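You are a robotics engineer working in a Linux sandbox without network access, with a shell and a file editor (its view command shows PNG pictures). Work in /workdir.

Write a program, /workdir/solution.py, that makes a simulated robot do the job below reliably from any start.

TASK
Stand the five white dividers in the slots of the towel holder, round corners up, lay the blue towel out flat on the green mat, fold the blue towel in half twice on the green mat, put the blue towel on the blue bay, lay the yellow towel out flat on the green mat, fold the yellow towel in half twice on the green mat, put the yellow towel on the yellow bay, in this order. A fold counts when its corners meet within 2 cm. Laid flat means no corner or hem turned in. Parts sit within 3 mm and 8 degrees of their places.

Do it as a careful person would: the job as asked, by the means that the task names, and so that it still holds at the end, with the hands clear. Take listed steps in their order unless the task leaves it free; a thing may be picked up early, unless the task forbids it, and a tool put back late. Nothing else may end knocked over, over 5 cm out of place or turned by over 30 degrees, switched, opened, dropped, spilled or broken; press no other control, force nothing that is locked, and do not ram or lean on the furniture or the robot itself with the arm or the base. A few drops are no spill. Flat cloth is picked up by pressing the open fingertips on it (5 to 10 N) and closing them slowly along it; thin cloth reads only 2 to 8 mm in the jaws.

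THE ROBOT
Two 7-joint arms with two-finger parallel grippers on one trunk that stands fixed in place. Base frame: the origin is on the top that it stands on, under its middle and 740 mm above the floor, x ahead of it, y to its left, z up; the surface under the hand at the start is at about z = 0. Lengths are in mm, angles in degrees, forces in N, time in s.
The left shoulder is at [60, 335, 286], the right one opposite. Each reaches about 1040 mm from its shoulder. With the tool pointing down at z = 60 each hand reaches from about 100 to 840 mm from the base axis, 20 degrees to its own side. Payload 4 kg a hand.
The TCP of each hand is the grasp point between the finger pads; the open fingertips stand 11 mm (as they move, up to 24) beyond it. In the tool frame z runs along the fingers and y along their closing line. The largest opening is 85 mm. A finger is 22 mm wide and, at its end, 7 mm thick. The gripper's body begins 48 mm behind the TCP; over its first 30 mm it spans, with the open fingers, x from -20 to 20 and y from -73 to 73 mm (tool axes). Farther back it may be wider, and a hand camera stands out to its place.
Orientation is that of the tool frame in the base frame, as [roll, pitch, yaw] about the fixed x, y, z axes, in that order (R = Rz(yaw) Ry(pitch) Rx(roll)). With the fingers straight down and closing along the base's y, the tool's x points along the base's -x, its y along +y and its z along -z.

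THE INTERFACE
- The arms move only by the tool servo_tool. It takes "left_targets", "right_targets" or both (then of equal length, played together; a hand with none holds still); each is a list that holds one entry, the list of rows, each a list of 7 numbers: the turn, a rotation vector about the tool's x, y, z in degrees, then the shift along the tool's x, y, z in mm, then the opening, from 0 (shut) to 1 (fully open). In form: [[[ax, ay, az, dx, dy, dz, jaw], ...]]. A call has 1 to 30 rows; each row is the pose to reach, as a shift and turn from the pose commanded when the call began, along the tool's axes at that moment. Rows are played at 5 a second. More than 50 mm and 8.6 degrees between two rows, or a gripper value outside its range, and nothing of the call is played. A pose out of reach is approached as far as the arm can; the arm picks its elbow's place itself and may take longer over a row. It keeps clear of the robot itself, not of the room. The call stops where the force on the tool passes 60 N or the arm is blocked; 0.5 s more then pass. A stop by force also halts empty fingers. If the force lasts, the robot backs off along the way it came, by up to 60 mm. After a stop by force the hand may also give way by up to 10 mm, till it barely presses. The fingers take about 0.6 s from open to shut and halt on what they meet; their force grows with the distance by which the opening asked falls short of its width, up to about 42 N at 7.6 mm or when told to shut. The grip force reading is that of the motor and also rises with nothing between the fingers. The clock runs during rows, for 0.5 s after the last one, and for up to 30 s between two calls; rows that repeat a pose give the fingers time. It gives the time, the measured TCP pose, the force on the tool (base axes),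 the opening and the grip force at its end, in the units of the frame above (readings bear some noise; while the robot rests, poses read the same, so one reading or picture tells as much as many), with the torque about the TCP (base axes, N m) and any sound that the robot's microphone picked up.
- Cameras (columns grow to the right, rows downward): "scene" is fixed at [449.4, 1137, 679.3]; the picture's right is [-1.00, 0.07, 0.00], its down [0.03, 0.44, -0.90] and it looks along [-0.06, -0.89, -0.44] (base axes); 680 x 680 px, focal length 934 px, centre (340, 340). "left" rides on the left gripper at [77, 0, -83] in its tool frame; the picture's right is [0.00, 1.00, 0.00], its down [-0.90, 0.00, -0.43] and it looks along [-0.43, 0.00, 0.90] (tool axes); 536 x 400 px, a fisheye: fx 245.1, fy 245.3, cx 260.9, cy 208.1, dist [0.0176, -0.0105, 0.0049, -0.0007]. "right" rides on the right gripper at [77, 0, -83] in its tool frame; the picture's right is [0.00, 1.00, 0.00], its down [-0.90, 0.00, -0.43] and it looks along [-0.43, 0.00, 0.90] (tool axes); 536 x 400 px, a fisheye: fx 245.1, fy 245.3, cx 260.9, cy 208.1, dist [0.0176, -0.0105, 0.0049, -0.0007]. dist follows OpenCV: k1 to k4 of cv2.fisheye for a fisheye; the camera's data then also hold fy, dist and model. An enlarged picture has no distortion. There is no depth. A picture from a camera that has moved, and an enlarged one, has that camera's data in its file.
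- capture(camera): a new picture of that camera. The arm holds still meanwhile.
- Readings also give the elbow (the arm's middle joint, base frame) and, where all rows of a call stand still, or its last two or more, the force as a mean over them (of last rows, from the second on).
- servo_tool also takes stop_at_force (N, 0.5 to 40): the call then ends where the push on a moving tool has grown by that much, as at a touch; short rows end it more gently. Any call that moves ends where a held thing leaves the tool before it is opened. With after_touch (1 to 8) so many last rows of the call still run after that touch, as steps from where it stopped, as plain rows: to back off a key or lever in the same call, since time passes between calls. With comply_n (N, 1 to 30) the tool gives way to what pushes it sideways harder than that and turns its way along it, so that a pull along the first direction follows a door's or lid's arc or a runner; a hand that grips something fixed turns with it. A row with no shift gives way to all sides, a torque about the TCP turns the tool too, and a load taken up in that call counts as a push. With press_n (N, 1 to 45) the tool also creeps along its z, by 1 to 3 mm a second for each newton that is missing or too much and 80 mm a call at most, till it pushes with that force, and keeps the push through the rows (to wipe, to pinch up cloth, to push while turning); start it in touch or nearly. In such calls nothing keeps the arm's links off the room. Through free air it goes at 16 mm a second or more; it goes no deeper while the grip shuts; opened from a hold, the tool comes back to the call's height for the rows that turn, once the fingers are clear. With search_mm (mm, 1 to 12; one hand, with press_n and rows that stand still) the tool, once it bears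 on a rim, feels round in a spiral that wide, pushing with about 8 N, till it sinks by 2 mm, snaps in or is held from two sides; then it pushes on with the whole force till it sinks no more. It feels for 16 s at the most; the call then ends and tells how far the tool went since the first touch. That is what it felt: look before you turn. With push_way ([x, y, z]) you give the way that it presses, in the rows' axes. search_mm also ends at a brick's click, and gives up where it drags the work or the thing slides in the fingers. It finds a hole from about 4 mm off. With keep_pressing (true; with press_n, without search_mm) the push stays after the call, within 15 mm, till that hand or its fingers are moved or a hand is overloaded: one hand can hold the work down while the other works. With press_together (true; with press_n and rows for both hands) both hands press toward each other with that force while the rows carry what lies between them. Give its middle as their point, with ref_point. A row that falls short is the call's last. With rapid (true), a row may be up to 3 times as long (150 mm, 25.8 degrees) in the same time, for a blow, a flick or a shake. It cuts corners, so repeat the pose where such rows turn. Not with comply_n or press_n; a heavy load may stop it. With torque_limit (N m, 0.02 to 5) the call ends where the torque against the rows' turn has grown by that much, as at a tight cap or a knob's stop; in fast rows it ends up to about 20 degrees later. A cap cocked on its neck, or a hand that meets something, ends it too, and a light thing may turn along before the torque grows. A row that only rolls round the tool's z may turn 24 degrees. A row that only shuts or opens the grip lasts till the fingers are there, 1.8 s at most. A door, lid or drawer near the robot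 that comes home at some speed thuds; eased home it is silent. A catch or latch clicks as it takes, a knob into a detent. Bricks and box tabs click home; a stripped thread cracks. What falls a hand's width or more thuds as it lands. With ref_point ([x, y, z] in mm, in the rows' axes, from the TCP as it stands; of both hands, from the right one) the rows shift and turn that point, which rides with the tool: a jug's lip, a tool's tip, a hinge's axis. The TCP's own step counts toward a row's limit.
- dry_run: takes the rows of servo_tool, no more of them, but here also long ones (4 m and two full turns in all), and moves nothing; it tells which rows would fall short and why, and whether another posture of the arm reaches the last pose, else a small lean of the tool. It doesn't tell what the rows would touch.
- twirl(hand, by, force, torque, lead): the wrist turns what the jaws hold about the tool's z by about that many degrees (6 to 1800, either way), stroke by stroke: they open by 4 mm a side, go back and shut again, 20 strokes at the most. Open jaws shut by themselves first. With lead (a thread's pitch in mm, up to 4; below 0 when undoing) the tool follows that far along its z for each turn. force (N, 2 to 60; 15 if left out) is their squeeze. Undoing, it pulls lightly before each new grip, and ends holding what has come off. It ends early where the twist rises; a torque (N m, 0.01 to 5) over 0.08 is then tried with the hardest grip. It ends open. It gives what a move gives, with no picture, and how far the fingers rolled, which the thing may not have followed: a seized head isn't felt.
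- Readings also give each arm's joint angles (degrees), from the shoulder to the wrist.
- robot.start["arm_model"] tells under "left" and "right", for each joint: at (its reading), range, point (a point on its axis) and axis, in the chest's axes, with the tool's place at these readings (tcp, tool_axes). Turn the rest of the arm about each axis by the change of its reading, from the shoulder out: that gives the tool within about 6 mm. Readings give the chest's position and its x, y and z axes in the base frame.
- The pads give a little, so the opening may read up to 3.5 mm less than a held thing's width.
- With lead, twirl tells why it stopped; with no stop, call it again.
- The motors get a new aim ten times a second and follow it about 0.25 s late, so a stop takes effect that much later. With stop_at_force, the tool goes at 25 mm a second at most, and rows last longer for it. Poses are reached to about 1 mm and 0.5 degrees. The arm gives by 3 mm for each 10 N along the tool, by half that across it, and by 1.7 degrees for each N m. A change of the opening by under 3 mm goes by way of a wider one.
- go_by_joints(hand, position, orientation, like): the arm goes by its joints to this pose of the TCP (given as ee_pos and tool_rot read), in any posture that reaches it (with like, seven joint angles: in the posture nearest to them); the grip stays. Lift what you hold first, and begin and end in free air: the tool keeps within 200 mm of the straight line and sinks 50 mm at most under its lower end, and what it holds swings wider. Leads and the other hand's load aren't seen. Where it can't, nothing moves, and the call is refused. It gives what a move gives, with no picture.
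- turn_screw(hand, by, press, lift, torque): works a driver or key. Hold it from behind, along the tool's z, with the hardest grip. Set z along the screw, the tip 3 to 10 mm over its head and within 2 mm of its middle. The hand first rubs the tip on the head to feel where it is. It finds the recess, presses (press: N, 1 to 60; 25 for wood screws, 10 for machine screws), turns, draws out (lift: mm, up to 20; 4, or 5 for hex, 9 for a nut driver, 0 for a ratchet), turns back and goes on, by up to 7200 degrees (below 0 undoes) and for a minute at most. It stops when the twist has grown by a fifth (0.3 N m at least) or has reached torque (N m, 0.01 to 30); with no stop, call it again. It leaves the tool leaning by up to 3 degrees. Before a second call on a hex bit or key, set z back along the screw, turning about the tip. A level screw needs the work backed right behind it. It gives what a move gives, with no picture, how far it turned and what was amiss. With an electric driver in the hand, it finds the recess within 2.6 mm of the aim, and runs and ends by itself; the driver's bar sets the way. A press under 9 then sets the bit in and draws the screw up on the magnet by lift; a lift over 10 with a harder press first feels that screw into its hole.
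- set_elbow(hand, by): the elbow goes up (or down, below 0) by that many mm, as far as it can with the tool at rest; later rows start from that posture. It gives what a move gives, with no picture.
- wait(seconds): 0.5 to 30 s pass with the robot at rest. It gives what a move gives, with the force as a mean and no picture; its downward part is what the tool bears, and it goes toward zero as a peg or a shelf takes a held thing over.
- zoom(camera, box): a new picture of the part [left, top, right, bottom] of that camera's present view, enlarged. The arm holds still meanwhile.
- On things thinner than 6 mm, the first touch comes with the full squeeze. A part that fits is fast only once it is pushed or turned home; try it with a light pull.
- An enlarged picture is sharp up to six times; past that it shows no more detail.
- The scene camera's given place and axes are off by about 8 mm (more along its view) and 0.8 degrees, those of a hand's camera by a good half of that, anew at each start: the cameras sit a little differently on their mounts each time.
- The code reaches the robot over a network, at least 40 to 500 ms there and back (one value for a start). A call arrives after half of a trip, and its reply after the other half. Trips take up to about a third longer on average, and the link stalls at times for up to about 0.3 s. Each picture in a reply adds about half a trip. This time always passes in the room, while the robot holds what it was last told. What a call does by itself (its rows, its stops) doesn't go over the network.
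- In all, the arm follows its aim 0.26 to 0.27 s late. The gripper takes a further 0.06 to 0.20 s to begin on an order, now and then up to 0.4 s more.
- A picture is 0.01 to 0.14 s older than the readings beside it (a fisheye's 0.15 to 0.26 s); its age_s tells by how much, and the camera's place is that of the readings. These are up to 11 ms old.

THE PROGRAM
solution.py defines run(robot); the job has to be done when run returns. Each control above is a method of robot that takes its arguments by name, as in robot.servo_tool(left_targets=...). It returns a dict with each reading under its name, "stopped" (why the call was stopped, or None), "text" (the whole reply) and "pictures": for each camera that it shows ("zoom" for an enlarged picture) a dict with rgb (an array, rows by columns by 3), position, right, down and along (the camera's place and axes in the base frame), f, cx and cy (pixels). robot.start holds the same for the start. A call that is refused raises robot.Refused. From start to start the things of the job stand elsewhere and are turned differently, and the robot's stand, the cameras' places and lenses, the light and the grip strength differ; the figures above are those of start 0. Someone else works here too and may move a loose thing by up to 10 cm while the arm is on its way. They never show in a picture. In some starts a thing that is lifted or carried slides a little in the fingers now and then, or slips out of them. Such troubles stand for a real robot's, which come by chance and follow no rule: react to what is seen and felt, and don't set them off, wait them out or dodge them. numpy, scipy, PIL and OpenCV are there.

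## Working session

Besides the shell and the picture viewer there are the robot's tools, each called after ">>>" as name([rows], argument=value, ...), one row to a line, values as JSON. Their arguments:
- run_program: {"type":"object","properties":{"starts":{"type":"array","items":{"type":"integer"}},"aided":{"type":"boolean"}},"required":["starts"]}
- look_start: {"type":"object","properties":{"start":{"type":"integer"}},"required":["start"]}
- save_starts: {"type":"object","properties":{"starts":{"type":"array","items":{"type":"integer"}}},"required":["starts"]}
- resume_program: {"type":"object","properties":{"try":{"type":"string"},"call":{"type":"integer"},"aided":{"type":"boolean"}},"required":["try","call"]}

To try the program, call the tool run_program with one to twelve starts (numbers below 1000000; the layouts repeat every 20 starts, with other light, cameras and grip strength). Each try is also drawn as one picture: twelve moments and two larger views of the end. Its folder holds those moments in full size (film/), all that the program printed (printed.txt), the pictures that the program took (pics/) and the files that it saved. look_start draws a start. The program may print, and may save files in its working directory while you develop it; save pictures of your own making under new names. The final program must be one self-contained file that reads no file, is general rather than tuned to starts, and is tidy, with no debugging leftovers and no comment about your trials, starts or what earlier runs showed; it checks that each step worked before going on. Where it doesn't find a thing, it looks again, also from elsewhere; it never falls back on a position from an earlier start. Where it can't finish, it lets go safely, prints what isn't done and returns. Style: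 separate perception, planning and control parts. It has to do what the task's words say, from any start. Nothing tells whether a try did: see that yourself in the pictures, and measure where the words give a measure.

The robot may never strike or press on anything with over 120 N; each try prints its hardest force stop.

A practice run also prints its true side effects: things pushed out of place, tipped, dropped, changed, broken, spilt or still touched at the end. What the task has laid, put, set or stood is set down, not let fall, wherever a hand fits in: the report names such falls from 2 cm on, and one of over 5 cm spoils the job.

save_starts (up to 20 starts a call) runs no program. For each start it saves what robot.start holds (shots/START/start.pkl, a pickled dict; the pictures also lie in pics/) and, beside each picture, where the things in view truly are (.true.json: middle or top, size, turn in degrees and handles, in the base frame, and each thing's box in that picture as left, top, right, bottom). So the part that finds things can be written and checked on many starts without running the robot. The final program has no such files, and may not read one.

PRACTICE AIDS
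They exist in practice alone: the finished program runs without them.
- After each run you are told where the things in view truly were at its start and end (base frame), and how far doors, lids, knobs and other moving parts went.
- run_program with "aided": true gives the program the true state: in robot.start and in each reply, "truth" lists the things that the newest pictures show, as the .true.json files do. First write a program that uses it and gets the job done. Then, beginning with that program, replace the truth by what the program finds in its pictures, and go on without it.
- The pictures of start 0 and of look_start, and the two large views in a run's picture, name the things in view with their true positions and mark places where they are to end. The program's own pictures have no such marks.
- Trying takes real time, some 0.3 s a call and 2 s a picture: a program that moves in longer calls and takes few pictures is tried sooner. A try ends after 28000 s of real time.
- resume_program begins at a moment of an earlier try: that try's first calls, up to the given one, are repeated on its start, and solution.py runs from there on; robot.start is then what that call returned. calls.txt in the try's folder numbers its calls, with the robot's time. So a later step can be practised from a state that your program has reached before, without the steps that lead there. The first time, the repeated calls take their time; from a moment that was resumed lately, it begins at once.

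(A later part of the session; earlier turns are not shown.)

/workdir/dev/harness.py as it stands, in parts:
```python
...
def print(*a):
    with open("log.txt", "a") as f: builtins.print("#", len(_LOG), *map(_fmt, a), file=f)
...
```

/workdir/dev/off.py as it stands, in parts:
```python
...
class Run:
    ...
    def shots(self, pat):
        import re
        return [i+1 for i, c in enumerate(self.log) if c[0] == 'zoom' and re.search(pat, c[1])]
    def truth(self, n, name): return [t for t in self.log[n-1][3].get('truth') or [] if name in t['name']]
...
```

```bash
cd /workdir && head -c 29000 src/e_job.py
```

```text
# ---------------------------------------------------------------------------------------------
# The job
# ---------------------------------------------------------------------------------------------

def lookouts(hand):
    """Places to look down from, on this hand's side of the table first."""
    return [np.array([x, y * SIDE[hand]]) for x, y in ((440.0, 300.0), (380.0, 0.0),
                                                      (600.0, 380.0), (330.0, 420.0), (600.0, 0.0))]


class Table:
    """Where the mat and the holder are; finding the mat also calibrates the hand cameras."""

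    def __init__(self, arms):
        self.arms = arms
        arms.travel({h: overhead_pose(arms.mount[h], lookouts(h)[0], 480.0, 90.0 * SIDE[h], 0.0)
                     for h in HANDS})
        found = find_mat([arms.look(hand, 40.0) for hand in HANDS])
        if not found:
            raise Setback("the green mat is not in view")
        self.mat, self.mat_size = found
        for hand, other in (HANDS, HANDS[::-1]):
            views = []
            for q in calibration_poses(hand, arms.mount[hand], self.mat):
                arms.move([{hand: q, other: rest_pose(other)}])
                views.append(arms.look(hand, 38.0))
            arms.mount[hand], self.mat, self.mat_size = calibrate(views, arms.mount[hand], *find_mat(views))
            arms.rest(hand)
        self.find_holder()

    def find_holder(self):
        self.holder = self.search("right", find_holder, "towel holder")

    def holder_stayed(self, view):
        """Refresh the holder's place from a view; False if it is not about where it was."""
        before = self.holder
        self.holder = fit_holder(view, before) or before
        return self.holder is not before and length(self.holder.origin - before.origin) < 8

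    def search(self, hand, finder, name):
        for place in lookouts(hand):
            found = finder(self.arms.look_from(hand, place, 450.0, 180.0 * SIDE[hand]))
            if found:
                return found
        raise Setback(f"the {name} is not in view")


class Dividers:
    """Moves the dividers from their stand into the holder's slots with the right hand."""
    hand = "right"

    def __init__(self, arms, table):
        self.arms, self.table = arms, table
        self.places, self.filled = [], []
        self.source = self.lost = None

    def fill(self, slot):
        """Stand a divider in a slot; one that has slipped may have landed there by itself."""
        for attempt in range(14):
            try:
                divider = self._in_slot(slot) if attempt else None
                if divider and self._seated(divider, slot):
                    self.filled.append(slot)
                    self.lost = None
                    return
                self._insert(slot, self._take(divider, HOLDER_FLOOR) if divider else self._take_next())
            except Setback as setback:
                print(f"divider: {setback}")
                self._let_go()
        raise Setback("a divider could not be stood in its slot")

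    def _take_next(self):
        """Take up the divider that has left the hand, else the next of the stand, else one that lies."""
        if self.lost:
            upright = self._sight(self.lost, STAND_FLOOR) or self._stroke_upright()
            seated = [self.table.holder.child(*slot) for slot in self.filled]
            if upright and all(length(upright.origin - other.origin) > 10 for other in seated):
                return self._take(upright, STAND_FLOOR)
            lying = self._sight_lying(self.hand, self.lost.origin)
            if lying and off_board(lying[0].origin, self.table.holder) < DIVIDER_HEIGHT:
                return self._take_lying(*lying)
        upright = self._next_in_stand()
        if upright:
            return self._take(upright, STAND_FLOOR)
        for place in lookouts(self.hand):
            lying = self._sight_lying(self.hand, place)
            if lying:
                return self._take_lying(*lying)
        raise Setback("no more dividers are in view")

    def _look_along(self, place, floor):
        self.arms.travel({self.hand: divider_pose(place.child(3.0, 0.0), floor + 72, DIVIDER_JAW)}, height=140.0)
        return self.arms.look(self.hand, 32.0)

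    def _sight(self, guess, floor):
        """Look at a place from above and return the frame of the divider that stands there."""
        for _ in range(3):
            found = find_top_edge(self._look_along(guess, floor), guess, floor + DIVIDER_HEIGHT)
            if not found:
                return None
            along, across = np.abs(guess.local(found.origin))
            if along < 6 and across < 2.5 and abs(found.angle - guess.angle) < 2:
                break
            guess = found
        return found

    def _next_in_stand(self):
        for _ in range(2):
            if not self.places:
                stand = self.table.search(self.hand, find_stand, "divider stand")
                self.places = [stand.child(0.0, STAND_PITCH * i) for i in range(-2, 3)]
            while self.places:
                found = self._sight(self.places[0], STAND_FLOOR)
                if found:
                    self.places = [found.child(0.0, STAND_PITCH * i) for i in range(len(self.places))]
                    self.source = found
                    return found
                self.places.pop(0)
        return None

    def _in_slot(self, slot):
        """The frame of the divider that stands in or on a slot, or None."""
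        for _ in range(3):
            view = self._look_along(self.table.holder.child(*slot), HOLDER_FLOOR)
            if self.table.holder_stayed(view):
                return find_top_edge(view, self.table.holder.child(*slot), HOLDER_FLOOR + DIVIDER_HEIGHT)
            self.table.find_holder()
        raise Setback("the holder does not stay in its place")

    def _seated(self, divider, slot):
        """Whether a divider is in line with its slot and, by a light press on it, fully down."""
        arms, place = self.arms, self.table.holder.child(*slot)
        top = pose(divider.origin, HOLDER_FLOOR + DIVIDER_HEIGHT + tip_reach(0.0), place.angle - 180, 0.0)
        arms.go(self.hand, altered(top, rise=18), step=15.0)
        touched = arms.go(self.hand, altered(top, rise=-5), step=3.0, stop_at_force=3.0)
        proud = arms.pose(self.hand)[Z] - top[Z]
        arms.go(self.hand, altered(top, rise=30))
        print("seated", place.local(divider.origin), divider.angle - place.angle, touched, proud)
        return touched and proud < 2.5 and abs(place.local(divider.origin)[1]) < 3.5

    def _take(self, divider, floor):
        """Grip and lift a standing divider; returns how far off its middle it is held."""
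        arms, hand = self.arms, self.hand
        grip = divider_pose(divider, floor, DIVIDER_JAW)
        arms.go(hand, altered(grip, rise=45), step=20.0)
        if arms.go(hand, grip, step=5.0, stop_at_force=5.0):
            raise Setback("the fingers met something on their way down")
        arms.settle(hand, grip)
        arms.go(hand, *[altered(grip, jaw=0.0)] * 3)
        if not 2.0 < arms.opening(hand) < 9.0:
            raise Setback("no divider between the fingers")
        held = arms.pose(hand)
        arms.go(hand, altered(held, rise=TRAVEL_Z - held[Z]), step=20.0)
        return divider.local(held[XY])[0]

    def _insert(self, slot, offset):
        arms, hand, table = self.arms, self.hand, self.table
        for _ in range(4):
            arms.travel({hand: divider_pose(table.holder.child(*slot), TRAVEL_Z - DIVIDER_HELD, 0.0)}, step=35.0)
            if not table.holder_stayed(arms.look(hand, 36.0)):
                table.find_holder()
            elif self._lower(table.holder.child(*slot).child(offset, 0.0), HOLDER_FLOOR):
                self._open(hand)
                return
        raise Setback("it does not go into its slot")

    def _lower(self, aim, floor):
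        """Lower the held divider into a slot; False if it does not go in."""
        arms, hand = self.arms, self.hand
        above = divider_pose(aim, floor + 30, 0.0)
        if arms.go(hand, above, step=5.0, stop_at_force=6.0):
            return False
        arms.settle(hand, above)
        arms.go(hand, divider_pose(aim, floor - 5, 0.0), step=3.0, stop_at_force=5.0)
        print("seat", arms.pose(hand)[Z] - DIVIDER_HELD - floor)
        return arms.pose(hand)[Z] - DIVIDER_HELD < floor + 4 or self._feel_in(aim, floor)

    def _feel_in(self, aim, floor):
        """Dip one corner into the slot, slide it to the slot's end, then lower the other corner."""
        arms, hand, tilt = self.arms, self.hand, 6.0
        clear = arms.pose(hand)[Z] - DIVIDER_HELD + 18
        arms.go(hand, divider_pose(aim, clear, 0.0), divider_pose(aim, clear, 0.0, tilt, -5.0), step=8.0)
        arms.go(hand, divider_pose(aim, floor - 8, 0.0, tilt, -5.0), step=3.0, stop_at_force=4.0)
        low = arms.pose(hand)[Z] - divider_pose(aim, 0.0, 0.0, tilt)[Z] + 2.5
        arms.go(hand, divider_pose(aim, low, 0.0, tilt, -5.0))
        touched = arms.go(hand, divider_pose(aim, low, 0.0, tilt, 7.0), step=0.6, stop_at_force=1.5)
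        shift = (arms.pose(hand)[XY] - divider_pose(aim, 0.0, 0.0, tilt)[XY]) @ way(aim.angle) - 0.3
        print("feel", low, touched, shift)
        if touched:
            level = ((low, tilt), (low, 0.0), (low - 10, 0.0))
            arms.go(hand, *[divider_pose(aim, z, 0.0, angle, shift) for z, angle in level], step=2.0, stop_at_force=7.0)
        return touched

    def _open(self, hand):
        """Open a hand where it is and note that place for finding the divider again."""
        here = self.arms.pose(hand)
        self.lost = Frame(here[XY], here[YAW] - 180 * SIDE[hand])
        self.arms.squeeze(hand, np.clip(self.arms.opening(hand) + 20, DIVIDER_JAW, OPEN))

    def _let_go(self):
        """Set down what a hand still holds: an upright divider in the stand, a flat one on the mat."""
        arms = self.arms
        for hand in HANDS:
            with suppress(Setback):
                if arms.holds(hand) and not all(map(arms.holds, HANDS)):
                    if arms.opening(hand) > DIVIDER_JAW:
                        self._lay_on_mat(hand, 180.0 * SIDE[hand])
                    else:
                        arms.travel({hand: divider_pose(self.source, TRAVEL_Z - DIVIDER_HELD, 0.0)}, step=35.0)
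                        self._lower(self.source, STAND_FLOOR)
            with suppress(Setback):
                if arms.jaw[hand] == 0:
                    self._open(hand)
        arms.rest("left")

    def _stroke_upright(self):
        """Draw the top of a divider that leans on its neighbour in the stand back over its slot."""
        arms, hand, place = self.arms, self.hand, self.source
        if len(self.places) < 2 or not leans_on_neighbour(self._look_along(place, STAND_FLOOR), place):
            return None
        top = pose(place.world([0.0, STAND_PITCH + 6]), STAND_FLOOR + DIVIDER_HEIGHT + tip_reach(0.0), place.angle - 180, 0.0)
        arms.go(hand, altered(top, rise=25), step=15.0)
        arms.go(hand, altered(top, rise=-12), step=2.0, stop_at_force=1.5)
        here = arms.pose(hand)
        arms.go(hand, altered(here, place.origin - top[XY]), step=STROKE[0], press_n=STROKE[1])
        return self._sight(place, STAND_FLOOR)

    def _sight_lying(self, hand, place):
        """Look round a place for a divider that lies flat, then at it from close by."""
        for height in (430.0, 270.0):
            found = find_lying(self.arms.look_from(hand, place, height, 180.0 * SIDE[hand]))
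            if not found:
                return None
            place = found[0].origin
        print("lying", *found)
        return found

    def _grip_across(self, hand, place, z):
        """Grip a lying divider by its long edges and lift it; returns the hand's yaw against it."""
        arms = self.arms
        yaw = yaw_for(hand, place.origin, place.angle, 180.0 * SIDE[hand])
        low = pose(place.origin, z - 16 + tip_reach(OPEN), yaw, OPEN)
        arms.travel({hand: altered(low, rise=100)})
        arms.go(hand, altered(low, rise=35), step=5.0, stop_at_force=4.0)
        arms.go(hand, low, step=2.0, stop_at_force=2.5)
        here = arms.pose(hand)
        snug = altered(here, rise=tip_reach(DIVIDER_HEIGHT) - tip_reach(OPEN) + 0.5, jaw=DIVIDER_HEIGHT - 9)
        arms.go(hand, altered(snug, jaw=OPEN), snug, snug)
        print("across", here, arms.opening(hand))
        if arms.opening(hand) < DIVIDER_HEIGHT - 6:
            raise Setback("the fingers missed its edges")
        arms.squeeze(hand)
        arms.go(hand, altered(snug, rise=TRAVEL_Z - 50 - snug[Z], jaw=0.0), step=15.0)
        return yaw - place.angle

    def _lay_on_mat(self, hand, yaw):
        arms = self.arms
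        low = pose(self.table.mat.origin, tip_reach(DIVIDER_HEIGHT), yaw, 0.0)
        arms.travel({hand: altered(low, rise=30)}, height=TRAVEL_Z - 50, step=25.0)
        arms.go(hand, low, step=2.0, stop_at_force=5.0)
        self._open(hand)

    def _take_lying(self, divider, z):
        """Lay a divider on the mat, where the left hand takes it and holds its top edge out to the right."""
        arms, mat = self.arms, self.table.mat
        yaw = self._grip_across("right", divider, z) + mat.angle + 180
        self._lay_on_mat("right", yaw_for("right", mat.origin, yaw, -180.0, 360.0))
        arms.rest("right")
        found = self._sight_lying("left", mat.origin)
        if not found or abs(nearest_angle(found[0].angle - mat.angle, 180.0) - 180) > 45:
            raise Setback("it does not lie on the mat as it was laid")
        self._grip_across("left", found[0].child(-OFF_MIDDLE, 0.0), DIVIDER_THICKNESS)
        place = mat.child(50.0, -30.0)
        arms.travel({"left": handover_pose("left", place, 0.0),
                     "right": handover_pose("right", place, DIVIDER_JAW, 70.0)}, step=25.0)
        if arms.go("right", handover_pose("right", place, DIVIDER_JAW), step=5.0, stop_at_force=4.0):
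            raise Setback("the right hand's fingers met its edge")
        arms.squeeze("right")
        print("handover", arms.opening("right"), arms.reading["right_ft_force"])
        if not arms.holds("right"):
            raise Setback("the right hand missed it")
        self._open("left")
        arms.go("left", handover_pose("left", place, OPEN, 90.0), step=15.0)
        arms.rest("left")
        return 0.0


class Towel:
    """Spreads one towel on the mat, folds it twice and lays it in its bay."""

    def __init__(self, arms, table, colour):
        self.arms, self.table, self.colour = arms, table, colour
        self.place = None
        self.folds = 0
        self.tugs = self.turns = 0
        self.hung_from = None
        self.laid = False
        self.carried = False

    @property
    def work(self):
        return self.table.mat.child(10.0, 0.0)

    def finish(self):
        """Look, then take the step that the towel's state calls for, until it lies in its bay."""
        steps = (self._fold_once, self._fold_again, self._put_away)
        for _ in range(ROUNDS):
            try:
                if self.carried:
                    self._fetch_back()
                cloth = self._survey()
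                on_mat = box_distance(self.table.mat.local(cloth.points), self.table.mat_size).max() < 12 * self.folds
                if not (cloth.is_neat(self.folds, self.work.angle) and (on_mat or self.folds == 2)):
                    self._spread(cloth)
                elif not self.folds and self.turns < 2 and cloth.skew(self.work.angle) < 1.5:
                    self._turn_over(cloth)
                else:
                    steps[self.folds](cloth)
                    self.folds, self.tugs, self.turns = self.folds + 1, 0, 0
                    if self.folds == len(steps):
                        return
            except Setback as setback:
                print(f"{self.colour} towel: {setback}")
                self._let_go()
        raise Setback(f"the {self.colour} towel could not be finished")

    def _outline(self, view):
        return find_cloth(view, self.colour, (1 + self.folds) * LAYER, self.table.holder)

    def _survey(self):
        """The towel's whole outline, seen from straight above."""
        arms, hand = self.arms, "left"
        height, spread = ((430.0, 30.0), (370.0, 28.0), (310.0, 25.0))[self.folds]
        arms.rest("right")
        cloth = None
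        for yaw, extra in ((180.0, 0.0), (180.0, 50.0), (120.0, 100.0), (230.0, 100.0)):
            if self.place is None:
                self.place = self.table.search(hand, self._outline, f"{self.colour} towel").middle
            view = arms.look_from(hand, self.place, height + extra, self.work.angle + yaw, spread + extra / 12)
            cloth = self._outline(view)
            self.place = cloth.middle if cloth else None
            if cloth and not cloth.hidden.any() and length(cloth.middle - view.eye[:2]) < 80:
                break
        if not cloth:
            raise Setback(f"the {self.colour} towel is not in view")
        return cloth

    def _pinch(self, holds, pinch):
        paths = together({hand: pinch_path(hold, pinch) for hand, hold in holds.items()})
        self.arms.travel({hand: altered(q, rise=40) for hand, q in paths[0].items()}, height=130.0)
        self.arms.move(paths[:2], step=12.0)
        self.arms.move(paths, press_n=pinch.press)
        print("pinch", [self.arms.opening(h) for h in holds])
        if min(map(self.arms.opening, holds)) < pinch.least_opening:
            self.arms.move(together({h: release_path(hold, pinch.depth, 0.0) for h, hold in holds.items()}), step=5.0)
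            raise Setback("the pinch missed a layer")

    def _let_go(self):
        """Open the hands, after trailing down on the mat whatever one of them holds aloft."""
        arms = self.arms
        with suppress(Setback):
            aloft = [h for h in HANDS if arms.holds(h) and arms.pose(h)[Z] > 70]
            if len(aloft) == 1:
                arms.rest(*(h for h in HANDS if h not in aloft))
            if aloft:
                now = {h: arms.pose(h) for h in aloft}
                shift = self.work.origin - np.mean([q[XY] for q in now.values()], axis=0)
                onward = shift + 110 * way(self.work.angle)
                arms.travel({h: altered(q, shift) for h, q in now.items()}, height=240.0, step=25.0)
                arms.move([{h: altered(q, onward, 50 - q[Z]) for h, q in now.items()}], step=20.0)
        with suppress(Setback):
            arms.move([{h: altered(arms.pose(h), rise=8, jaw=45.0) for h in HANDS if arms.jaw[h] < 20}] * 2)

    def _spread(self, cloth):
        """One step toward a flat towel."""
        doubled = self.laid and cloth.area < 0.65 * TOWEL_SIDE ** 2
        self.folds, self.tugs, self.laid = 0, self.tugs + 1, False
        holder, tangled = self.table.holder, doubled or self.tugs > 4
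        corners = [c for c in cloth.corners() if c.doubt < 2.7 and has_room(c, holder)]
        if self.hung_from is not None:
            corners = trailing_corners(cloth, self.hung_from, holder)
        edge, self.hung_from = free_edge(cloth, self.work.angle, holder), None
        if tangled or not (edge or corners):
            self._shake_out("left", cloth.middle)
            self.tugs = 0
        elif edge:
            self._lay_flat(edge)
            self.laid = True
        else:
            self._free_an_edge(cloth, corners[0])

    def _shake_out(self, hand, place):
        """Lift the towel by a pleat of its top layer, so that folds drop out and corners trail."""
        arms = self.arms
        low = pose(place, tip_reach(50.0), 110.0 * SIDE[hand], 50.0)
        arms.travel({hand: altered(low, rise=110)}, height=130.0)
        arms.go(hand, low, step=6.0, stop_at_force=3.0)
        top = arms.pose(hand)[Z] - low[Z]
        jaws = np.r_[np.full(3, 50.0), np.linspace(50.0, 0.0, 12), 0.0]
        arms.go(hand, *[pose(place, top + tip_reach(jaw), low[YAW], jaw) for jaw in jaws], press_n=6.0)
        if not arms.holds(hand):
            raise Setback("the pinch caught no cloth")
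        self._hang_and_trail(hand, place)
        self._let_go()

    def _hang_and_trail(self, hand, middle):
        """Let the towel hang from one hand, then trail it down on the mat as a kite."""
        arms, track = self.arms, self.work.child(0.0, -20.0, 22.0 if hand == "left" else -5.0)
        here, clear = arms.pose(hand), TOWEL_SIDE * np.sqrt(2) + 60
        yaw = track.angle + 90 * SIDE[hand]
        start = pose(track.world([-160, 0]), clear, yaw, 0.0)
        aloft = (here[XY], clear + 50) if self.carried else ((here[XY] + track.origin) / 2, clear + 10)
        arms.go(hand, altered(here, rise=40), pose((here[XY] + middle) / 2, 230.0, here[YAW], 0.0),
                pose(*aloft, here[YAW], 0.0), *[start] * 5, step=30.0)
        self.place, self.carried = track.world([50, 0]), False
        arms.go(hand, pose(track.world([-130, 0]), clear - 65, yaw, 0.0),
                pose(track.world([245, 0]), 35.0, yaw, 0.0), step=25.0)
        self.hung_from = arms.pose(hand)[XY]

    def _free_an_edge(self, cloth, corner):
        """Hung from a corner and a point beside the opposite one, the towel lets one edge trail."""
        arms = self.arms
        yaw = hold_on("left", corner, 90.0, 360.0).yaw
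        close_up = self._outline(arms.look_from("left", corner.origin, 235.0, yaw))
        same = [c for c in (close_up.corners() if close_up else []) if length(c.origin - corner.origin) < 25]
        if not same:
            raise Setback("the corner is not where it was")
        self._pinch({"left": hold_on("left", same[0], yaw, 360.0)}, CORNER_PINCH)
        self._hang_and_trail("left", cloth.middle)
        kite = self._outline(arms.look_from("right", self.work.world([-30, -70]), 320.0, self.work.angle - 160))
        if not kite:
            raise Setback("the trailed towel is not in view")
        if length(kite.points - arms.pose("left")[XY]).max() < TOWEL_SIDE:
            raise Setback("it hangs doubled")
        rim = rim_beside_tail(kite, arms.pose("left")[XY])
        self.hung_from = None
        self._pinch({"right": hold_on("right", rim, -180.0)}, CORNER_PINCH)
        track = self.work.child(17.0, 20.0, 28.0)
        yaws = self._yaws_across(track)
        width = self._hang_taut(track, yaws, -60)
        arms.move([abreast(track, x, z, width, yaws) for x, z in (*TRAIL, (112, 34))], step=20.0)
        self.place = track.world([60, -30])
        self._let_go()

    def _yaws_across(self, track):
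        """The hands' yaws once the line between them has been turned across a track."""
        left, right = map(self.arms.pose, HANDS)
        turn = nearest_angle(track.angle + 90 - heading(left - right), 0.0)
        return {"left": left[YAW] + turn, "right": right[YAW] + turn}

    def _hang_taut(self, track, yaws, x):
        """Lift what both hands hold and draw it taut; returns the distance between the hands."""
        arms = self.arms
        now = {h: arms.pose(h) for h in HANDS}
        edge = now["left"][XY] - now["right"][XY]
        lying = Frame(now["right"][XY] + edge / 2, heading(edge) - 90)
        slack = max(length(edge) - 20, 202.0)
        arms.move([{h: altered(q, rise=25) for h, q in now.items()},
                   abreast(lying, 0, 200, slack, {h: q[YAW] for h, q in now.items()}),
                   *[abreast(track, x, 340, slack, yaws)] * 3], step=25.0)
        arms.move([abreast(track, x, 340, slack + 70, yaws)], step=2.0, stop_at_force=2.0)
        print("width", length(arms.pose("left")[XY] - arms.pose("right")[XY]))
        return length(arms.pose("left")[XY] - arms.pose("right")[XY]) - 3

    def _lay_flat(self, corners):
        """Take up an edge by its corners and trail the towel down on the mat."""
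        arms, work = self.arms, self.work
        ahead = heading(corners["left"].origin - corners["right"].origin) - 90
        self._pinch({h: hold_on(h, corners[h], ahead + 200 * SIDE[h]) for h in HANDS}, CORNER_PINCH)
        square = {h: nearest_angle(work.angle + 90, yaw, 180.0) for h, yaw in self._yaws_across(work).items()}
        yaws = {h: square[h] + 15 * SIDE[h] for h in HANDS}
        width = self._hang_taut(work, yaws, -60)
        ends = {}
        for hand in HANDS:
            corner = work.world(np.array([1, SIDE[hand]]) * TOWEL_SIDE / 2)
            goal = Hold(corner, heading(work.origin - corner), square[hand] + 45 * SIDE[hand])
            ends[hand] = laying_path(goal, (TOWEL_SIDE - width) / np.sqrt(2), 0) + smoothing_path(goal, 1)
        arms.move([abreast(work, x, z, width, yaws) for x, z in TRAIL], step=20.0)
        arms.move(together(ends), step=8.0)
        self.place = work.origin

    def _turn_over(self, cloth):
        """The weave skews to one side; the folds come out even with the right face up."""
        quad = cloth.quad(self.work.angle)
        self.turns += 1
        self._lay_flat({"left": quad_corner(quad, 3), "right": quad_corner(quad, 0)})

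    def _fold(self, holds, goals, pinch, laid):
        """Pinch edges, carry them over to their goals and lay them down."""
        arms = self.arms
        self._pinch(holds, pinch)
        ends = {h: laying_path(goal, laid, pinch.layers) for h, goal in goals.items()}
        arms.move(together({h: arc(arms.pose(h), end[0]) for h, end in ends.items()}))
        arms.move(together(ends), step=7.0)

    def _fold_once(self, cloth):
        """Both hands carry the near corners over to the far ones."""
        quad = cloth.quad(self.work.angle)
        far = Frame(quad[1:3].mean(axis=0), heading(quad[2] - quad[1]) - 90)
        holds, goals = {}, {}
        for hand, near in (("left", 3), ("right", 0)):
            side = SIDE[hand]
            holds[hand] = hold_on(hand, quad_corner(quad, near), 45.0 * side)
            goal = far.child(BEYOND[hand], side * FOLD_WIDTH / 2 - FOLD_SHIFT, -135 * side)
            goals[hand] = hold_on(hand, goal, holds[hand].yaw + 90 * side)
        self._fold(holds, goals, CORNER_PINCH, CORNER_LAID)
        if SKIM_FOLD:
            self.arms.move(together({h: smoothing_path(goal, 2) for h, goal in goals.items()}), step=8.0)
        self.lower = quad
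        self.place = (far.origin + cloth.middle) / 2

    def _fold_again(self, cloth):
        """The left hand carries the strip's left end over to the right end of its lower layer."""
        quad = cloth.quad(self.work.angle)
        self.place = (quad[0] + quad[1] + 2 * cloth.middle) / 4
        if length(quad[1:3] - self.lower[1:3]).max() < 30:
            quad = self.lower
        start = quad[2] + END_BIAS * unit(quad[3] - quad[2])
        end = quad[1] + (END_BIAS - END_AHEAD) * unit(quad[0] - quad[1])
        hold = hold_on("left", Frame(start, heading(end - start)), 180.0)
        self._fold({"left": hold}, {"left": Hold(end, hold.inward + 180, hold.yaw)}, END_PINCH, END_LAID)

    def _put_away(self, cloth):
        """Carry the folded towel by all layers of its open side and trail it into its bay."""
        arms, hand, depth = self.arms, "right", STACK_PINCH.depth
        arms.rest("left")
        if not self.table.holder_stayed(self._look_at_bay()):
            with suppress(Setback):
                self.table.find_holder()
        box, size = bounding_box(cloth.points, self.work.angle + 90)
        hold = hold_on(hand, box.child(-size[0] / 2, STACK_BIAS), -180.0)
        self._pinch({hand: hold}, STACK_PINCH)
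        self.carried = True
        hang = size[0] - depth + 25
        arms.go(hand, hold.finger_at(1, depth + 10, 55, 0.0, STACK_PINCH.lean), hold.finger_at(1, hang, hang, 0.0),
                hold.finger_at(1, hang, hang + 105, 0.0), step=15.0)
        bay = self.table.holder.child(*BAYS[self.colour])
        goal = Hold(bay.world([-74.0, STACK_BIAS]), bay.angle, hold.yaw + nearest_angle(bay.angle - hold.inward, -90.0))
        arms.go(hand, *[goal.finger_at(1, 140, hang + 105, 0.0)] * 3, step=25.0)
        arms.go(hand, goal.finger_at(1, 140, HOLDER_FLOOR + hang, 0.0), step=18.0)
        trail = ((140, hang - 15), (110, hang - 40), (depth, 30))
        arms.go(hand, *[goal.finger_at(1, inward, HOLDER_FLOOR + z, 0.0) for inward, z in trail], step=9.0)
        arms.go(hand, *release_path(goal, depth, HOLDER_FLOOR), step=5.0)
        if find_overhang(self._look_at_bay(), self.colour, self.table.holder) is not None:
            raise Setback("it does not lie within its bay")
        arms.look_from(hand, bay.world([-70, -40]), 230.0, bay.angle - 180, 24.0)

    def _look_at_bay(self):
        holder = self.table.holder
        return self.arms.look_from("right", holder.world(BAYS[self.colour]), 380.0, holder.angle - 180)

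    def _fetch_back(self):
        """Bring a towel that has slipped on its way, or lies badly in its bay, back to the mat."""
        self.folds = 0
        self.arms.rest("left")
        holder = self.table.holder
        b
```

```bash
cd /workdir && tail -c +28900 src/e_job.py; echo ------; cat dev/off.py; echo -----; cat dev/o_lying.py; echo -----; cat dev/mk_res.py; echo ----; cat dev/r.sh dev/l.sh; echo ----; cat dev/x_rec.py; echo ----; cat dev/hook.py
```

```text
""
        self.folds = 0
        self.arms.rest("left")
        holder = self.table.holder
        bay = holder.world(BAYS[self.colour])
        for lookout in ((self.place + bay) / 2, self.work.origin):
            place = find_overhang(self.arms.look_from("right", lookout, 450.0, -180.0), self.colour, holder)
            if place is not None:
                break
        self._shake_out("right", bay if place is None else place)


def run(robot):
    arms = Arms(robot)
    to_do = ["stand the dividers in the holder", *(f"fold the {colour} towel and put it on its bay" for colour in COLOURS)]
    try:
        table = Table(arms)
        dividers = Dividers(arms, table)
        for slot in SLOTS[:FILL]:
            dividers.fill(slot)
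        to_do.pop(0)
        for colour in COLOURS:
            Towel(arms, table, colour).finish()
            to_do.pop(0)
    except (Setback, robot.Refused) as reason:
        print(f"Stopping: {reason}. Not done: {'; '.join(to_do)}.")
    arms.rest(*HANDS)
COLOURS = ("blue", "yellow")
ROUNDS = 25
FILL = 5
------
"""offline helpers: rebuild Views of a run"""
import sys, glob, types, pickle, numpy as np, cv2
sys.path.insert(0,'/workdir/dev')
from v import folder, calls, picture, sheet
S = types.ModuleType('S'); sys.modules['S'] = S
exec("".join(open(f).read() for f in sorted(glob.glob('/workdir/src/[a-e]_*.py'))), S.__dict__)
class Run:
    def __init__(self, run, start, cal=True):
        self.d = folder(run, start); self.log, st = calls(self.d)
        self.arms = S.Arms(types.SimpleNamespace(start=st))
        f = self.d + '/mounts.pk'
        try: m = pickle.load(open(f, 'rb'))
        except FileNotFoundError:
            m = {}
            for h in S.HANDS:
                ns = [n for n in self.shots(r'^__init__/look$|alibrat') if self.log[n-1][2]['camera'] == h][-6:]
                vs = [self.view(n) for n in ns]
                mt = S.calibrate(vs, self.arms.mount[h], *S.find_mat(vs))[0]; m[h] = (mt.place, mt.axes)
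            pickle.dump(m, open(f, 'wb'))
        self.arms.mount = {h: S.Mount(*v) for h, v in m.items()}
    def shots(self, pat):
        import re
        return [i+1 for i, c in enumerate(self.log) if c[0] == 'zoom' and re.search(pat, c[1])]
    def truth(self, n, name): return [t for t in self.log[n-1][3].get('truth') or [] if name in t['name']]
    def view(self, n):
        name, where, kw, r = self.log[n-1]; h = kw['camera']
        self.arms.reading = self.log[n-2][3]; self.arms.jaw[h] = min(85, self.arms.opening(h))
        p = dict(r['pictures']['zoom']); p['rgb'] = cv2.imread(picture(self.d, n))[:, :, ::-1]
        return S.View(p, self.arms.pose(h), self.arms.mount[h])

globals().update({k: v for k, v in S.__dict__.items() if not k.startswith('_') and k not in ('run',)})
-----
import sys,time; sys.path.insert(0,'/workdir/dev')
from off import *
for s in (0,3,5,6,7,8,9,10,11):
    r=Run(56,s); ns=r.shots('_overview')[-5:]
    tr={(tuple(t['middle']),t['turn']) for n in ns for t in r.truth(n,'white') if t['middle'][2]<38}
    print(s,tr); t=time.time()
    print('   ',[f and (*np.round(f[0].origin).astype(int).tolist(),int(f[0].angle),int(f[1])) for f in (find_lying(r.view(n)) for n in ns)], round(time.time()-t,1))
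-----
"""mk_res.py RUN START -> dev/_res.py : scaffold for resumed experiments"""
import sys; sys.path.insert(0,'/workdir/dev')
from off import *
r=Run(sys.argv[1],sys.argv[2])
m={h:(v.place.tolist(),v.axes.tolist()) for h,v in r.arms.mount.items()}
open('/workdir/dev/_res.py','w').write(f"_MOUNTS={m!r}\n"+'''
def _resume(robot):
    robot.start = {**robot.wait(seconds=0.5), "pictures": {h: robot.capture(camera=h)["pictures"][h] for h in HANDS}}
    arms = Arms(robot); arms.mount = {h: Mount(*map(np.array, v)) for h, v in _MOUNTS.items()}
    table = Table.__new__(Table); table.arms = arms
    table.mat, table.mat_size, table.holder = Frame(np.array([365.0, 60.0])), np.array([340.0, 360.0]), Frame(np.array([305.5, -335.5]))
    return arms, table
''')
----
#!/bin/sh
# r.sh script 'V'
cd /workdir; python3 dev/build.py "{\"all\":{\"V\":$2}}" dev/_res.py dev/util.py dev/$1.py
#!/bin/sh
cd /workdir; for d in $(ls -d runs/* | tail -${1:-1}); do echo $d; grep -v -E "neat|real" $d/log.txt | cut -c1-200; done
----
def _custom_run(robot):
    _set(V)
    arms, table = _resume(robot)
    d = Dividers(arms, table); arms.jaw["right"] = 0.0
    here = arms.pose("right"); d.source = Frame(np.array(V["src"][:2], float), V["src"][2]) if "src" in V else Frame(here[XY], here[YAW] + 180)
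    d.places = [d.source.child(0, 42 * i) for i in range(V["n"])]
    d._let_go()
    for k in V["slots"]: d.fill(SLOTS[k])
----
def _dropper(robot, plans):
    """plans: list of (regex on where, n-th match, share of the rows)"""
    import re
    counts = [0] * len(plans)
    def hook(real, name, kw, where):
        if name != "servo_tool" or "press_n" in kw: return
        hands = [h for h in HANDS if f"{h}_targets" in kw]
        if not hands: return
        for k, (pat, nth, share) in enumerate(plans):
            rows = kw[f"{hands[-1]}_targets"][0]
            if re.search(pat, where) and all(r[6] == 0 for r in rows) and np.abs(rows[-1][:6]).max() > 8:
                counts[k] += 1
                if counts[k] == nth:
                    i = int(share * (len(rows) - 1)); new = {}
                    for h in hands:
                        rr = kw[f"{h}_targets"][0]; at = lambda j: rr[min(j, len(rr) - 1)][:6]
                        jaw = (_LOG[-1][3].get(f"{h}_opening", 6) + (8 if "put_away" not in where else 25)) / 85 * (h == hands[-1])
                        new[f"{h}_targets"] = [(rr[:i] + [at(i + min(j, 2)) + [jaw] for j in range(6)] + [at(i + 2) + [0.0]] * 3)[:30]]
                    robot.hook = None; robot.servo_tool(**new); robot.hook = hook
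                    print("DROPPED", where, share)
                    robot.fake = "what was held has left the tool"
                    return {f"{h}_targets": [[[0.0] * 7]] for h in hands}
    robot.hook = hook
```

View /workdir/pics/sheet.jpg

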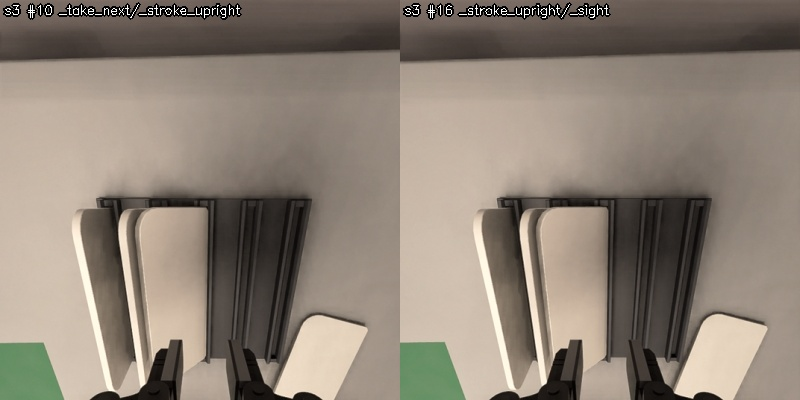

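```bash
cd /workdir && sed -i "s/r'^__init__\/look\$|alibrat'/r'__init__\/look\$|alibrat'/" dev/off.py && grep -n "alibrat" dev/off.py && rm -f runs/056_start*/mounts.pk && python3 dev/v.py calls 57 3 15 45; python3 dev/o_lying.py
```

```text
16:                ns = [n for n in self.shots(r'^__init__/look$|alibrat') if self.log[n-1][2]['camera'] == h][-6:]
18:                mt = S.calibrate(vs, self.arms.mount[h], *S.find_mat(vs))[0]; m[h] = (mt.place, mt.axes)
15 wait next/_stroke_upright/_sight/_look_along/look 
16 zoom next/_stroke_upright/_sight/_look_along/look {'camera': 'right'}
17 servo ill/_take_next/_sight_lying/look_from/travel  r 7 [ 547.2 -315.8  335. ] F [0.1 0.2 0.1] o 85.2
18 wait /fill/_take_next/_sight_lying/look_from/look 
19 zoom /fill/_take_next/_sight_lying/look_from/look {'camera': 'right'}
20 servo ext/_next_in_stand/_sight/_look_along/travel  r 7 [ 602.  -315.5  150.6] F [-0.1  0.1  0.2] o 26.3
21 wait _next/_next_in_stand/_sight/_look_along/look 
22 zoom _next/_next_in_stand/_sight/_look_along/look {'camera': 'right'}
23 servo ext/_next_in_stand/_sight/_look_along/travel  r 3 [ 603.9 -272.4  148.6] F [ 0.2  0.1 -0.2] o 26.3
24 wait _next/_next_in_stand/_sight/_look_along/look 
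25 zoom _next/_next_in_stand/_sight/_look_along/look {'camera': 'right'}
26 servo ext/_next_in_stand/_sight/_look_along/travel  r 3 [ 599.1 -268.2  151.4] F [-0.1  0.3 -0.7] o 26.3
27 wait _next/_next_in_stand/_sight/_look_along/look 
28 zoom _next/_next_in_stand/_sight/_look_along/look {'camera': 'right'}
29 servo _custom_run/fill/_take_next/_take  r 2 [ 595.9 -266.1  124.2] F [-0.4 -0.7  0.7] o 26.3
30 servo _custom_run/fill/_take_next/_take {'stop_at_force': 5.0} r 10 [ 598.1 -267.9   79.9] F [ 0.2 -0.9  4.8] o 26.9
31 servo _custom_run/fill/_take_next/_take/settle  r 2 [ 597.4 -267.6   78.8] F [ 2.  -2.7  5.2] o 27.1
32 servo _custom_run/fill/_take_next/_take/settle  r 2 [ 595.9 -267.3   78.2] F [ 2.3 -3.5  4.2] o 27.6
33 servo _custom_run/fill/_take_next/_take  r 5 [ 597.8 -251.5   88. ] F [ 0.2 13.3 19.6] o 11.9
34 servo _custom_run/fill/_let_go/travel  r 5 [ 593.7 -278.5  176.2] F [-0.2  0.   0.1] o 6.0
35 servo _custom_run/fill/_let_go/_open/squeeze  r 2 [ 593.8 -278.5  176.3] F [-0.6 -0.1  1.7] o 25.9
36 servo _custom_run/fill/_in_slot/_look_along/travel  r 9 [ 314.  -336.4  156.8] F [-0.4  0.4  1. ] o 25.9
37 wait _custom_run/fill/_in_slot/_look_along/look 
38 zoom _custom_run/fill/_in_slot/_look_along/look {'camera': 'right'}
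39 servo _in_slot/find_holder/search/look_from/travel  r 7 [ 384.1 -299.2  356.4] F [-0.4 -0.1  0.6] o 85.1
40 wait l/_in_slot/find_holder/search/look_from/look 
41 zoom l/_in_slot/find_holder/search/look_from/look {'camera': 'right'}
42 servo _in_slot/find_holder/search/look_from/travel  r 9 [325.9   3.5 354.6] F [ 1.1  0.6 -0.1] o 85.1
43 wait l/_in_slot/find_holder/search/look_from/look 
44 zoom l/_in_slot/find_holder/search/look_from/look {'camera': 'right'}
45 servo _in_slot/find_holder/search/look_from/travel  r 12 [ 547.6 -379.1  354.1] F [ 0.6 -0.1 -0.8] o 85.1Traceback (most recent call last):
  File "/workdir/dev/off.py", line 12, in __init__
    try: m = pickle.load(open(f, 'rb'))
                         ~~~~^^^^^^^^^
FileNotFoundError: [Errno 2] No such file or directory: '/workdir/runs/056_start0/mounts.pk'

During handling of the above exception, another exception occurred:

Traceback (most recent call last):
  File "/workdir/dev/o_lying.py", line 4, in <module>
    r=Run(56,s); ns=r.shots('_overview')[-5:]
  File "/workdir/dev/off.py", line 18, in __init__
    mt = S.calibrate(vs, self.arms.mount[h], *S.find_mat(vs))[0]; m[h] = (mt.place, mt.axes)
         ~~~~~~~~~~~^^^^^^^^^^^^^^^^^^^^^^^^^^^^^^^^^^^^^^^^^
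TypeError: Value after * must be an iterable, not NoneType
```

```bash
cd /workdir && python3 - <<'E'
s=open('dev/off.py').read().replace("r'^__init__/look$|alibrat'","r'__init__/look$|alibrat'")
open('dev/off.py','w').write(s)
E
python3 dev/o_lying.py
```

```text
Traceback (most recent call last):
  File "/workdir/dev/o_lying.py", line 5, in <module>
    tr={(tuple(t['middle']),t['turn']) for n in ns for t in r.truth(n,'white') if t['middle'][2]<38}
                                                                                  ~^^^^^^^^^^
KeyError: 'middle'
```

```bash
cd /workdir && python3 - <<'E'
import sys; sys.path.insert(0,'/workdir/dev')
from off import *
r=Run(56,3); n=r.shots('_overview')[-2]
for t in r.log[n-1][3]['truth']: print(str(t)[:330])
E
sed -i "s/if t\['middle'\]\[2\]<38/if 'middle' in t and t['middle'][2]<38/" dev/o_lying.py; python3 dev/o_lying.py
```

```text
{'name': 'white divider', 'centre': [488.0, -446.0, 17.0], 'size': [160.0, 6.0, 75.0], 'yaw': -16.0, 'tilt': 93, 'foot_top_z': [-1.0, 34.0]}
{'name': 'white divider', 'centre': [600.0, -358.0, 44.0], 'size': [160.0, 6.0, 75.0], 'yaw': -1.0, 'tilt': 0, 'foot_top_z': [6.0, 81.0]}
{'name': 'white divider', 'centre': [600.0, -316.0, 44.0], 'size': [160.0, 6.0, 75.0], 'yaw': -1.0, 'tilt': 0, 'foot_top_z': [6.0, 81.0]}
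{'name': 'white divider', 'centre': [601.0, -274.0, 44.0], 'size': [160.0, 6.0, 75.0], 'yaw': -1.0, 'tilt': 0, 'foot_top_z': [6.0, 81.0]}
{'name': 'white divider', 'centre': [602.0, -232.0, 44.0], 'size': [160.0, 6.0, 75.0], 'yaw': -1.0, 'tilt': 0, 'foot_top_z': [6.0, 81.0]}
{'name': 'blue towel', 'centre': [281.0, 348.0, 23.0], 'corners': [[254.0, 423.0, 27.0], [172.0, 384.0, 11.0], [364.0, 234.0, 12.0], [365.0, 348.0, 3.0]], 'top_z': 63.0, 'own_corners': [[221.0, 386.0, 3.0], [297.0, 330.0, 4.0], [364.0, 234.0, 12.0], [226.0, 411.0, 38.0]], 'lies_open': 0.27}
{'name': 'green mat', 'top': [365.0, 60.0, 0.0], 'size': [360.0, 340.0], 'yaw': -90.0}
{'name': 'blue bay', 'top': [305.0, -237.0, 12.0], 'size': [176.0, 186.0], 'yaw': -90.0}
{'name': 'yellow towel', 'centre': [481.0, 348.0, 23.0], 'corners': [[454.0, 421.0, 25.0], [372.0, 385.0, 11.0], [566.0, 236.0, 12.0], [564.0, 349.0, 3.0]], 'top_z': 62.0, 'own_corners': [[421.0, 386.0, 3.0], [497.0, 330.0, 4.0], [566.0, 236.0, 12.0], [426.0, 409.0, 37.0]], 'lies_open': 0.27}
{'name': 'yellow bay', 'top': [305.0, -432.0, 12.0], 'size': [176.0, 186.0], 'yaw': -90.0}
{'name': 'divider stand', 'centre': [600.0, -316.0, 9.0], 'size': [176.0, 196.0, 18.0], 'yaw': -1.0, 'tilt': 0, 'foot_top_z': [0.0, 18.0]}
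{'name': 'wooden towel holder', 'centre': [315.0, -335.0, 13.0], 'size': [412.0, 208.0, 26.0], 'yaw': -90.0, 'tilt': 0, 'foot_top_z': [0.0, 26.0]}
0 set()
    [None, (311, -496, 0, 25), (311, -491, 360, 25), None, None] 0.7
3 set()
    [(487, -448, 345, 1), (488, -450, 346, -20), (489, -444, 343, -12), (485, -444, 345, 27), None] 0.6
5 set()
    [(494, -300, 232, 21), (496, -303, 231, 22), (495, -299, 232, 35), (490, -298, 232, 28), (490, -303, 232, 22)] 0.6
6 set()
    [None, None, None, None, None] 0.8
7 set()
    [None, None, None, None, None] 0.7
8 set()
    [(541, -175, -167, 5), (540, -174, -167, 6), None, None, (543, -173, -167, 7)] 0.6
9 set()
    [None, None, None, None, None] 0.7
10 set()
    [None, (304, -494, 360, 25), (305, -487, 359, 28), None, None] 0.7
11 set()
    [(531, -439, -161, 28), None, (535, -435, -160, 45), (527, -437, -160, 23), None] 0.8
```

```bash
cd /workdir && python3 - <<'E'
import sys; sys.path.insert(0,'/workdir/dev')
from off import *
for s in (0,3,5,6,7,8,9,10,11):
    r=Run(56,s); ns=r.shots('_overview')[-5:]
    tr={(tuple(t['centre']),t['yaw'],t['tilt'],tuple(t['foot_top_z'])) for n in ns for t in r.truth(n,'white') if t['tilt']>3}
    print(s,ns,r.shots('_overview')[:1],tr)
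r=Run(56,3)
for n in range(108,116):
    print(n, r.log[n-1][:2], r.log[n-1][3].get('stopped'), [(t['centre'],t['tilt'],t['foot_top_z']) for t in r.truth(n,'white')])
E
python3 dev/v.py pics 56:0,5,10,11:_overview 300 5 nomark
```

```text
0 [111, 114, 117, 121, 124] [67] {((311.0, -490.0, 23.0), 0.0, 101, (12.0, 33.0))}
3 [65, 68, 71, 74, 77] [65] {((488.0, -446.0, 17.0), -16.0, 93, (-1.0, 34.0))}
5 [153, 156, 159, 163, 166] [84] {((492.0, -302.0, 19.0), 52.0, 86, (12.0, 27.0))}
6 [92, 95, 98, 101, 105] [65] set()
7 [137, 140, 144, 148, 151] [104] {((450.0, -324.0, 61.0), -5.0, 4, (18.0, 104.0))}
8 [165, 168, 171, 174, 178] [89] {((543.0, -173.0, 3.0), 12.0, 90, (0.0, 6.0))}
9 [127, 130, 133, 136, 139] [127] {((494.0, -268.0, 52.0), 8.0, 19, (6.0, 99.0)), ((542.0, -248.0, 44.0), 13.0, 9, (6.0, 81.0))}
10 [96, 99, 102, 106, 109] [68] {((305.0, -486.0, 22.0), 0.0, 101, (12.0, 32.0))}
11 [151, 154, 157, 161, 164] [86] {((528.0, -438.0, 18.0), 20.0, 107, (-1.0, 38.0))}
108 ('servo_tool', '_custom_run/_take') None [([488.0, -446.0, 17.0], 93, [-1.0, 34.0]), ([310.0, -531.0, 50.0], 0, [12.0, 87.0]), ([600.0, -316.0, 44.0], 0, [6.0, 81.0]), ([601.0, -274.0, 44.0], 0, [6.0, 81.0]), ([602.0, -232.0, 44.0], 0, [6.0, 81.0])]
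109 ('servo_tool', '_custom_run/_take') None [([488.0, -446.0, 17.0], 93, [-1.0, 34.0]), ([310.0, -531.0, 50.0], 0, [12.0, 87.0]), ([600.0, -316.0, 44.0], 0, [6.0, 81.0]), ([601.0, -274.0, 44.0], 0, [6.0, 81.0]), ([602.0, -232.0, 44.0], 0, [6.0, 81.0])]
110 ('servo_tool', '_custom_run/_take') None [([488.0, -446.0, 17.0], 93, [-1.0, 34.0]), ([310.0, -531.0, 50.0], 0, [12.0, 87.0]), ([600.0, -317.0, 44.0], 1, [6.0, 81.0]), ([601.0, -274.0, 44.0], 0, [6.0, 81.0]), ([602.0, -232.0, 44.0], 0, [6.0, 81.0])]
111 ('servo_tool', '_custom_run/_take') stopped in row 6 (right hand): the held thing left the tool; the commanded pose is now the measured one [([488.0, -446.0, 17.0], 93, [-1.0, 34.0]), ([310.0, -531.0, 50.0], 0, [12.0, 87.0]), ([602.0, -294.0, 42.0], 40, [12.0, 73.0]), ([601.0, -268.0, 44.0], 10, [6.0, 81.0]), ([602.0, -232.0, 44.0], 0, [6.0, 81.0])]
112 ('servo_tool', '_custom_run/finish/_survey/rest/travel') None [([488.0, -446.0, 17.0], 93, [-1.0, 34.0]), ([310.0, -531.0, 50.0], 0, [12.0, 87.0]), ([602.0, -294.0, 42.0], 40, [12.0, 73.0]), ([601.0, -268.0, 44.0], 10, [6.0, 81.0]), ([602.0, -232.0, 44.0], 0, [6.0, 81.0])]
113 ('servo_tool', '_custom_run/finish/_survey/search/look_from/travel') None [([488.0, -446.0, 17.0], 93, [-1.0, 34.0]), ([310.0, -531.0, 50.0], 0, [12.0, 87.0]), ([602.0, -294.0, 42.0], 40, [12.0, 73.0]), ([601.0, -268.0, 44.0], 10, [6.0, 81.0]), ([602.0, -232.0, 44.0], 0, [6.0, 81.0])]
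114 ('wait', '_custom_run/finish/_survey/search/look_from/look') None [([488.0, -446.0, 17.0], 93, [-1.0, 34.0]), ([310.0, -531.0, 50.0], 0, [12.0, 87.0]), ([602.0, -294.0, 42.0], 40, [12.0, 73.0]), ([601.0, -268.0, 44.0], 10, [6.0, 81.0]), ([602.0, -232.0, 44.0], 0, [6.0, 81.0])]
115 ('zoom', '_custom_run/finish/_survey/search/look_from/look') None [([488.0, -446.0, 17.0], 93, [-1.0, 34.0]), ([310.0, -531.0, 50.0], 0, [12.0, 87.0]), ([602.0, -294.0, 42.0], 40, [12.0, 73.0]), ([601.0, -268.0, 44.0], 10, [6.0, 81.0]), ([602.0, -232.0, 44.0], 0, [6.0, 81.0])]
40 tiles
```

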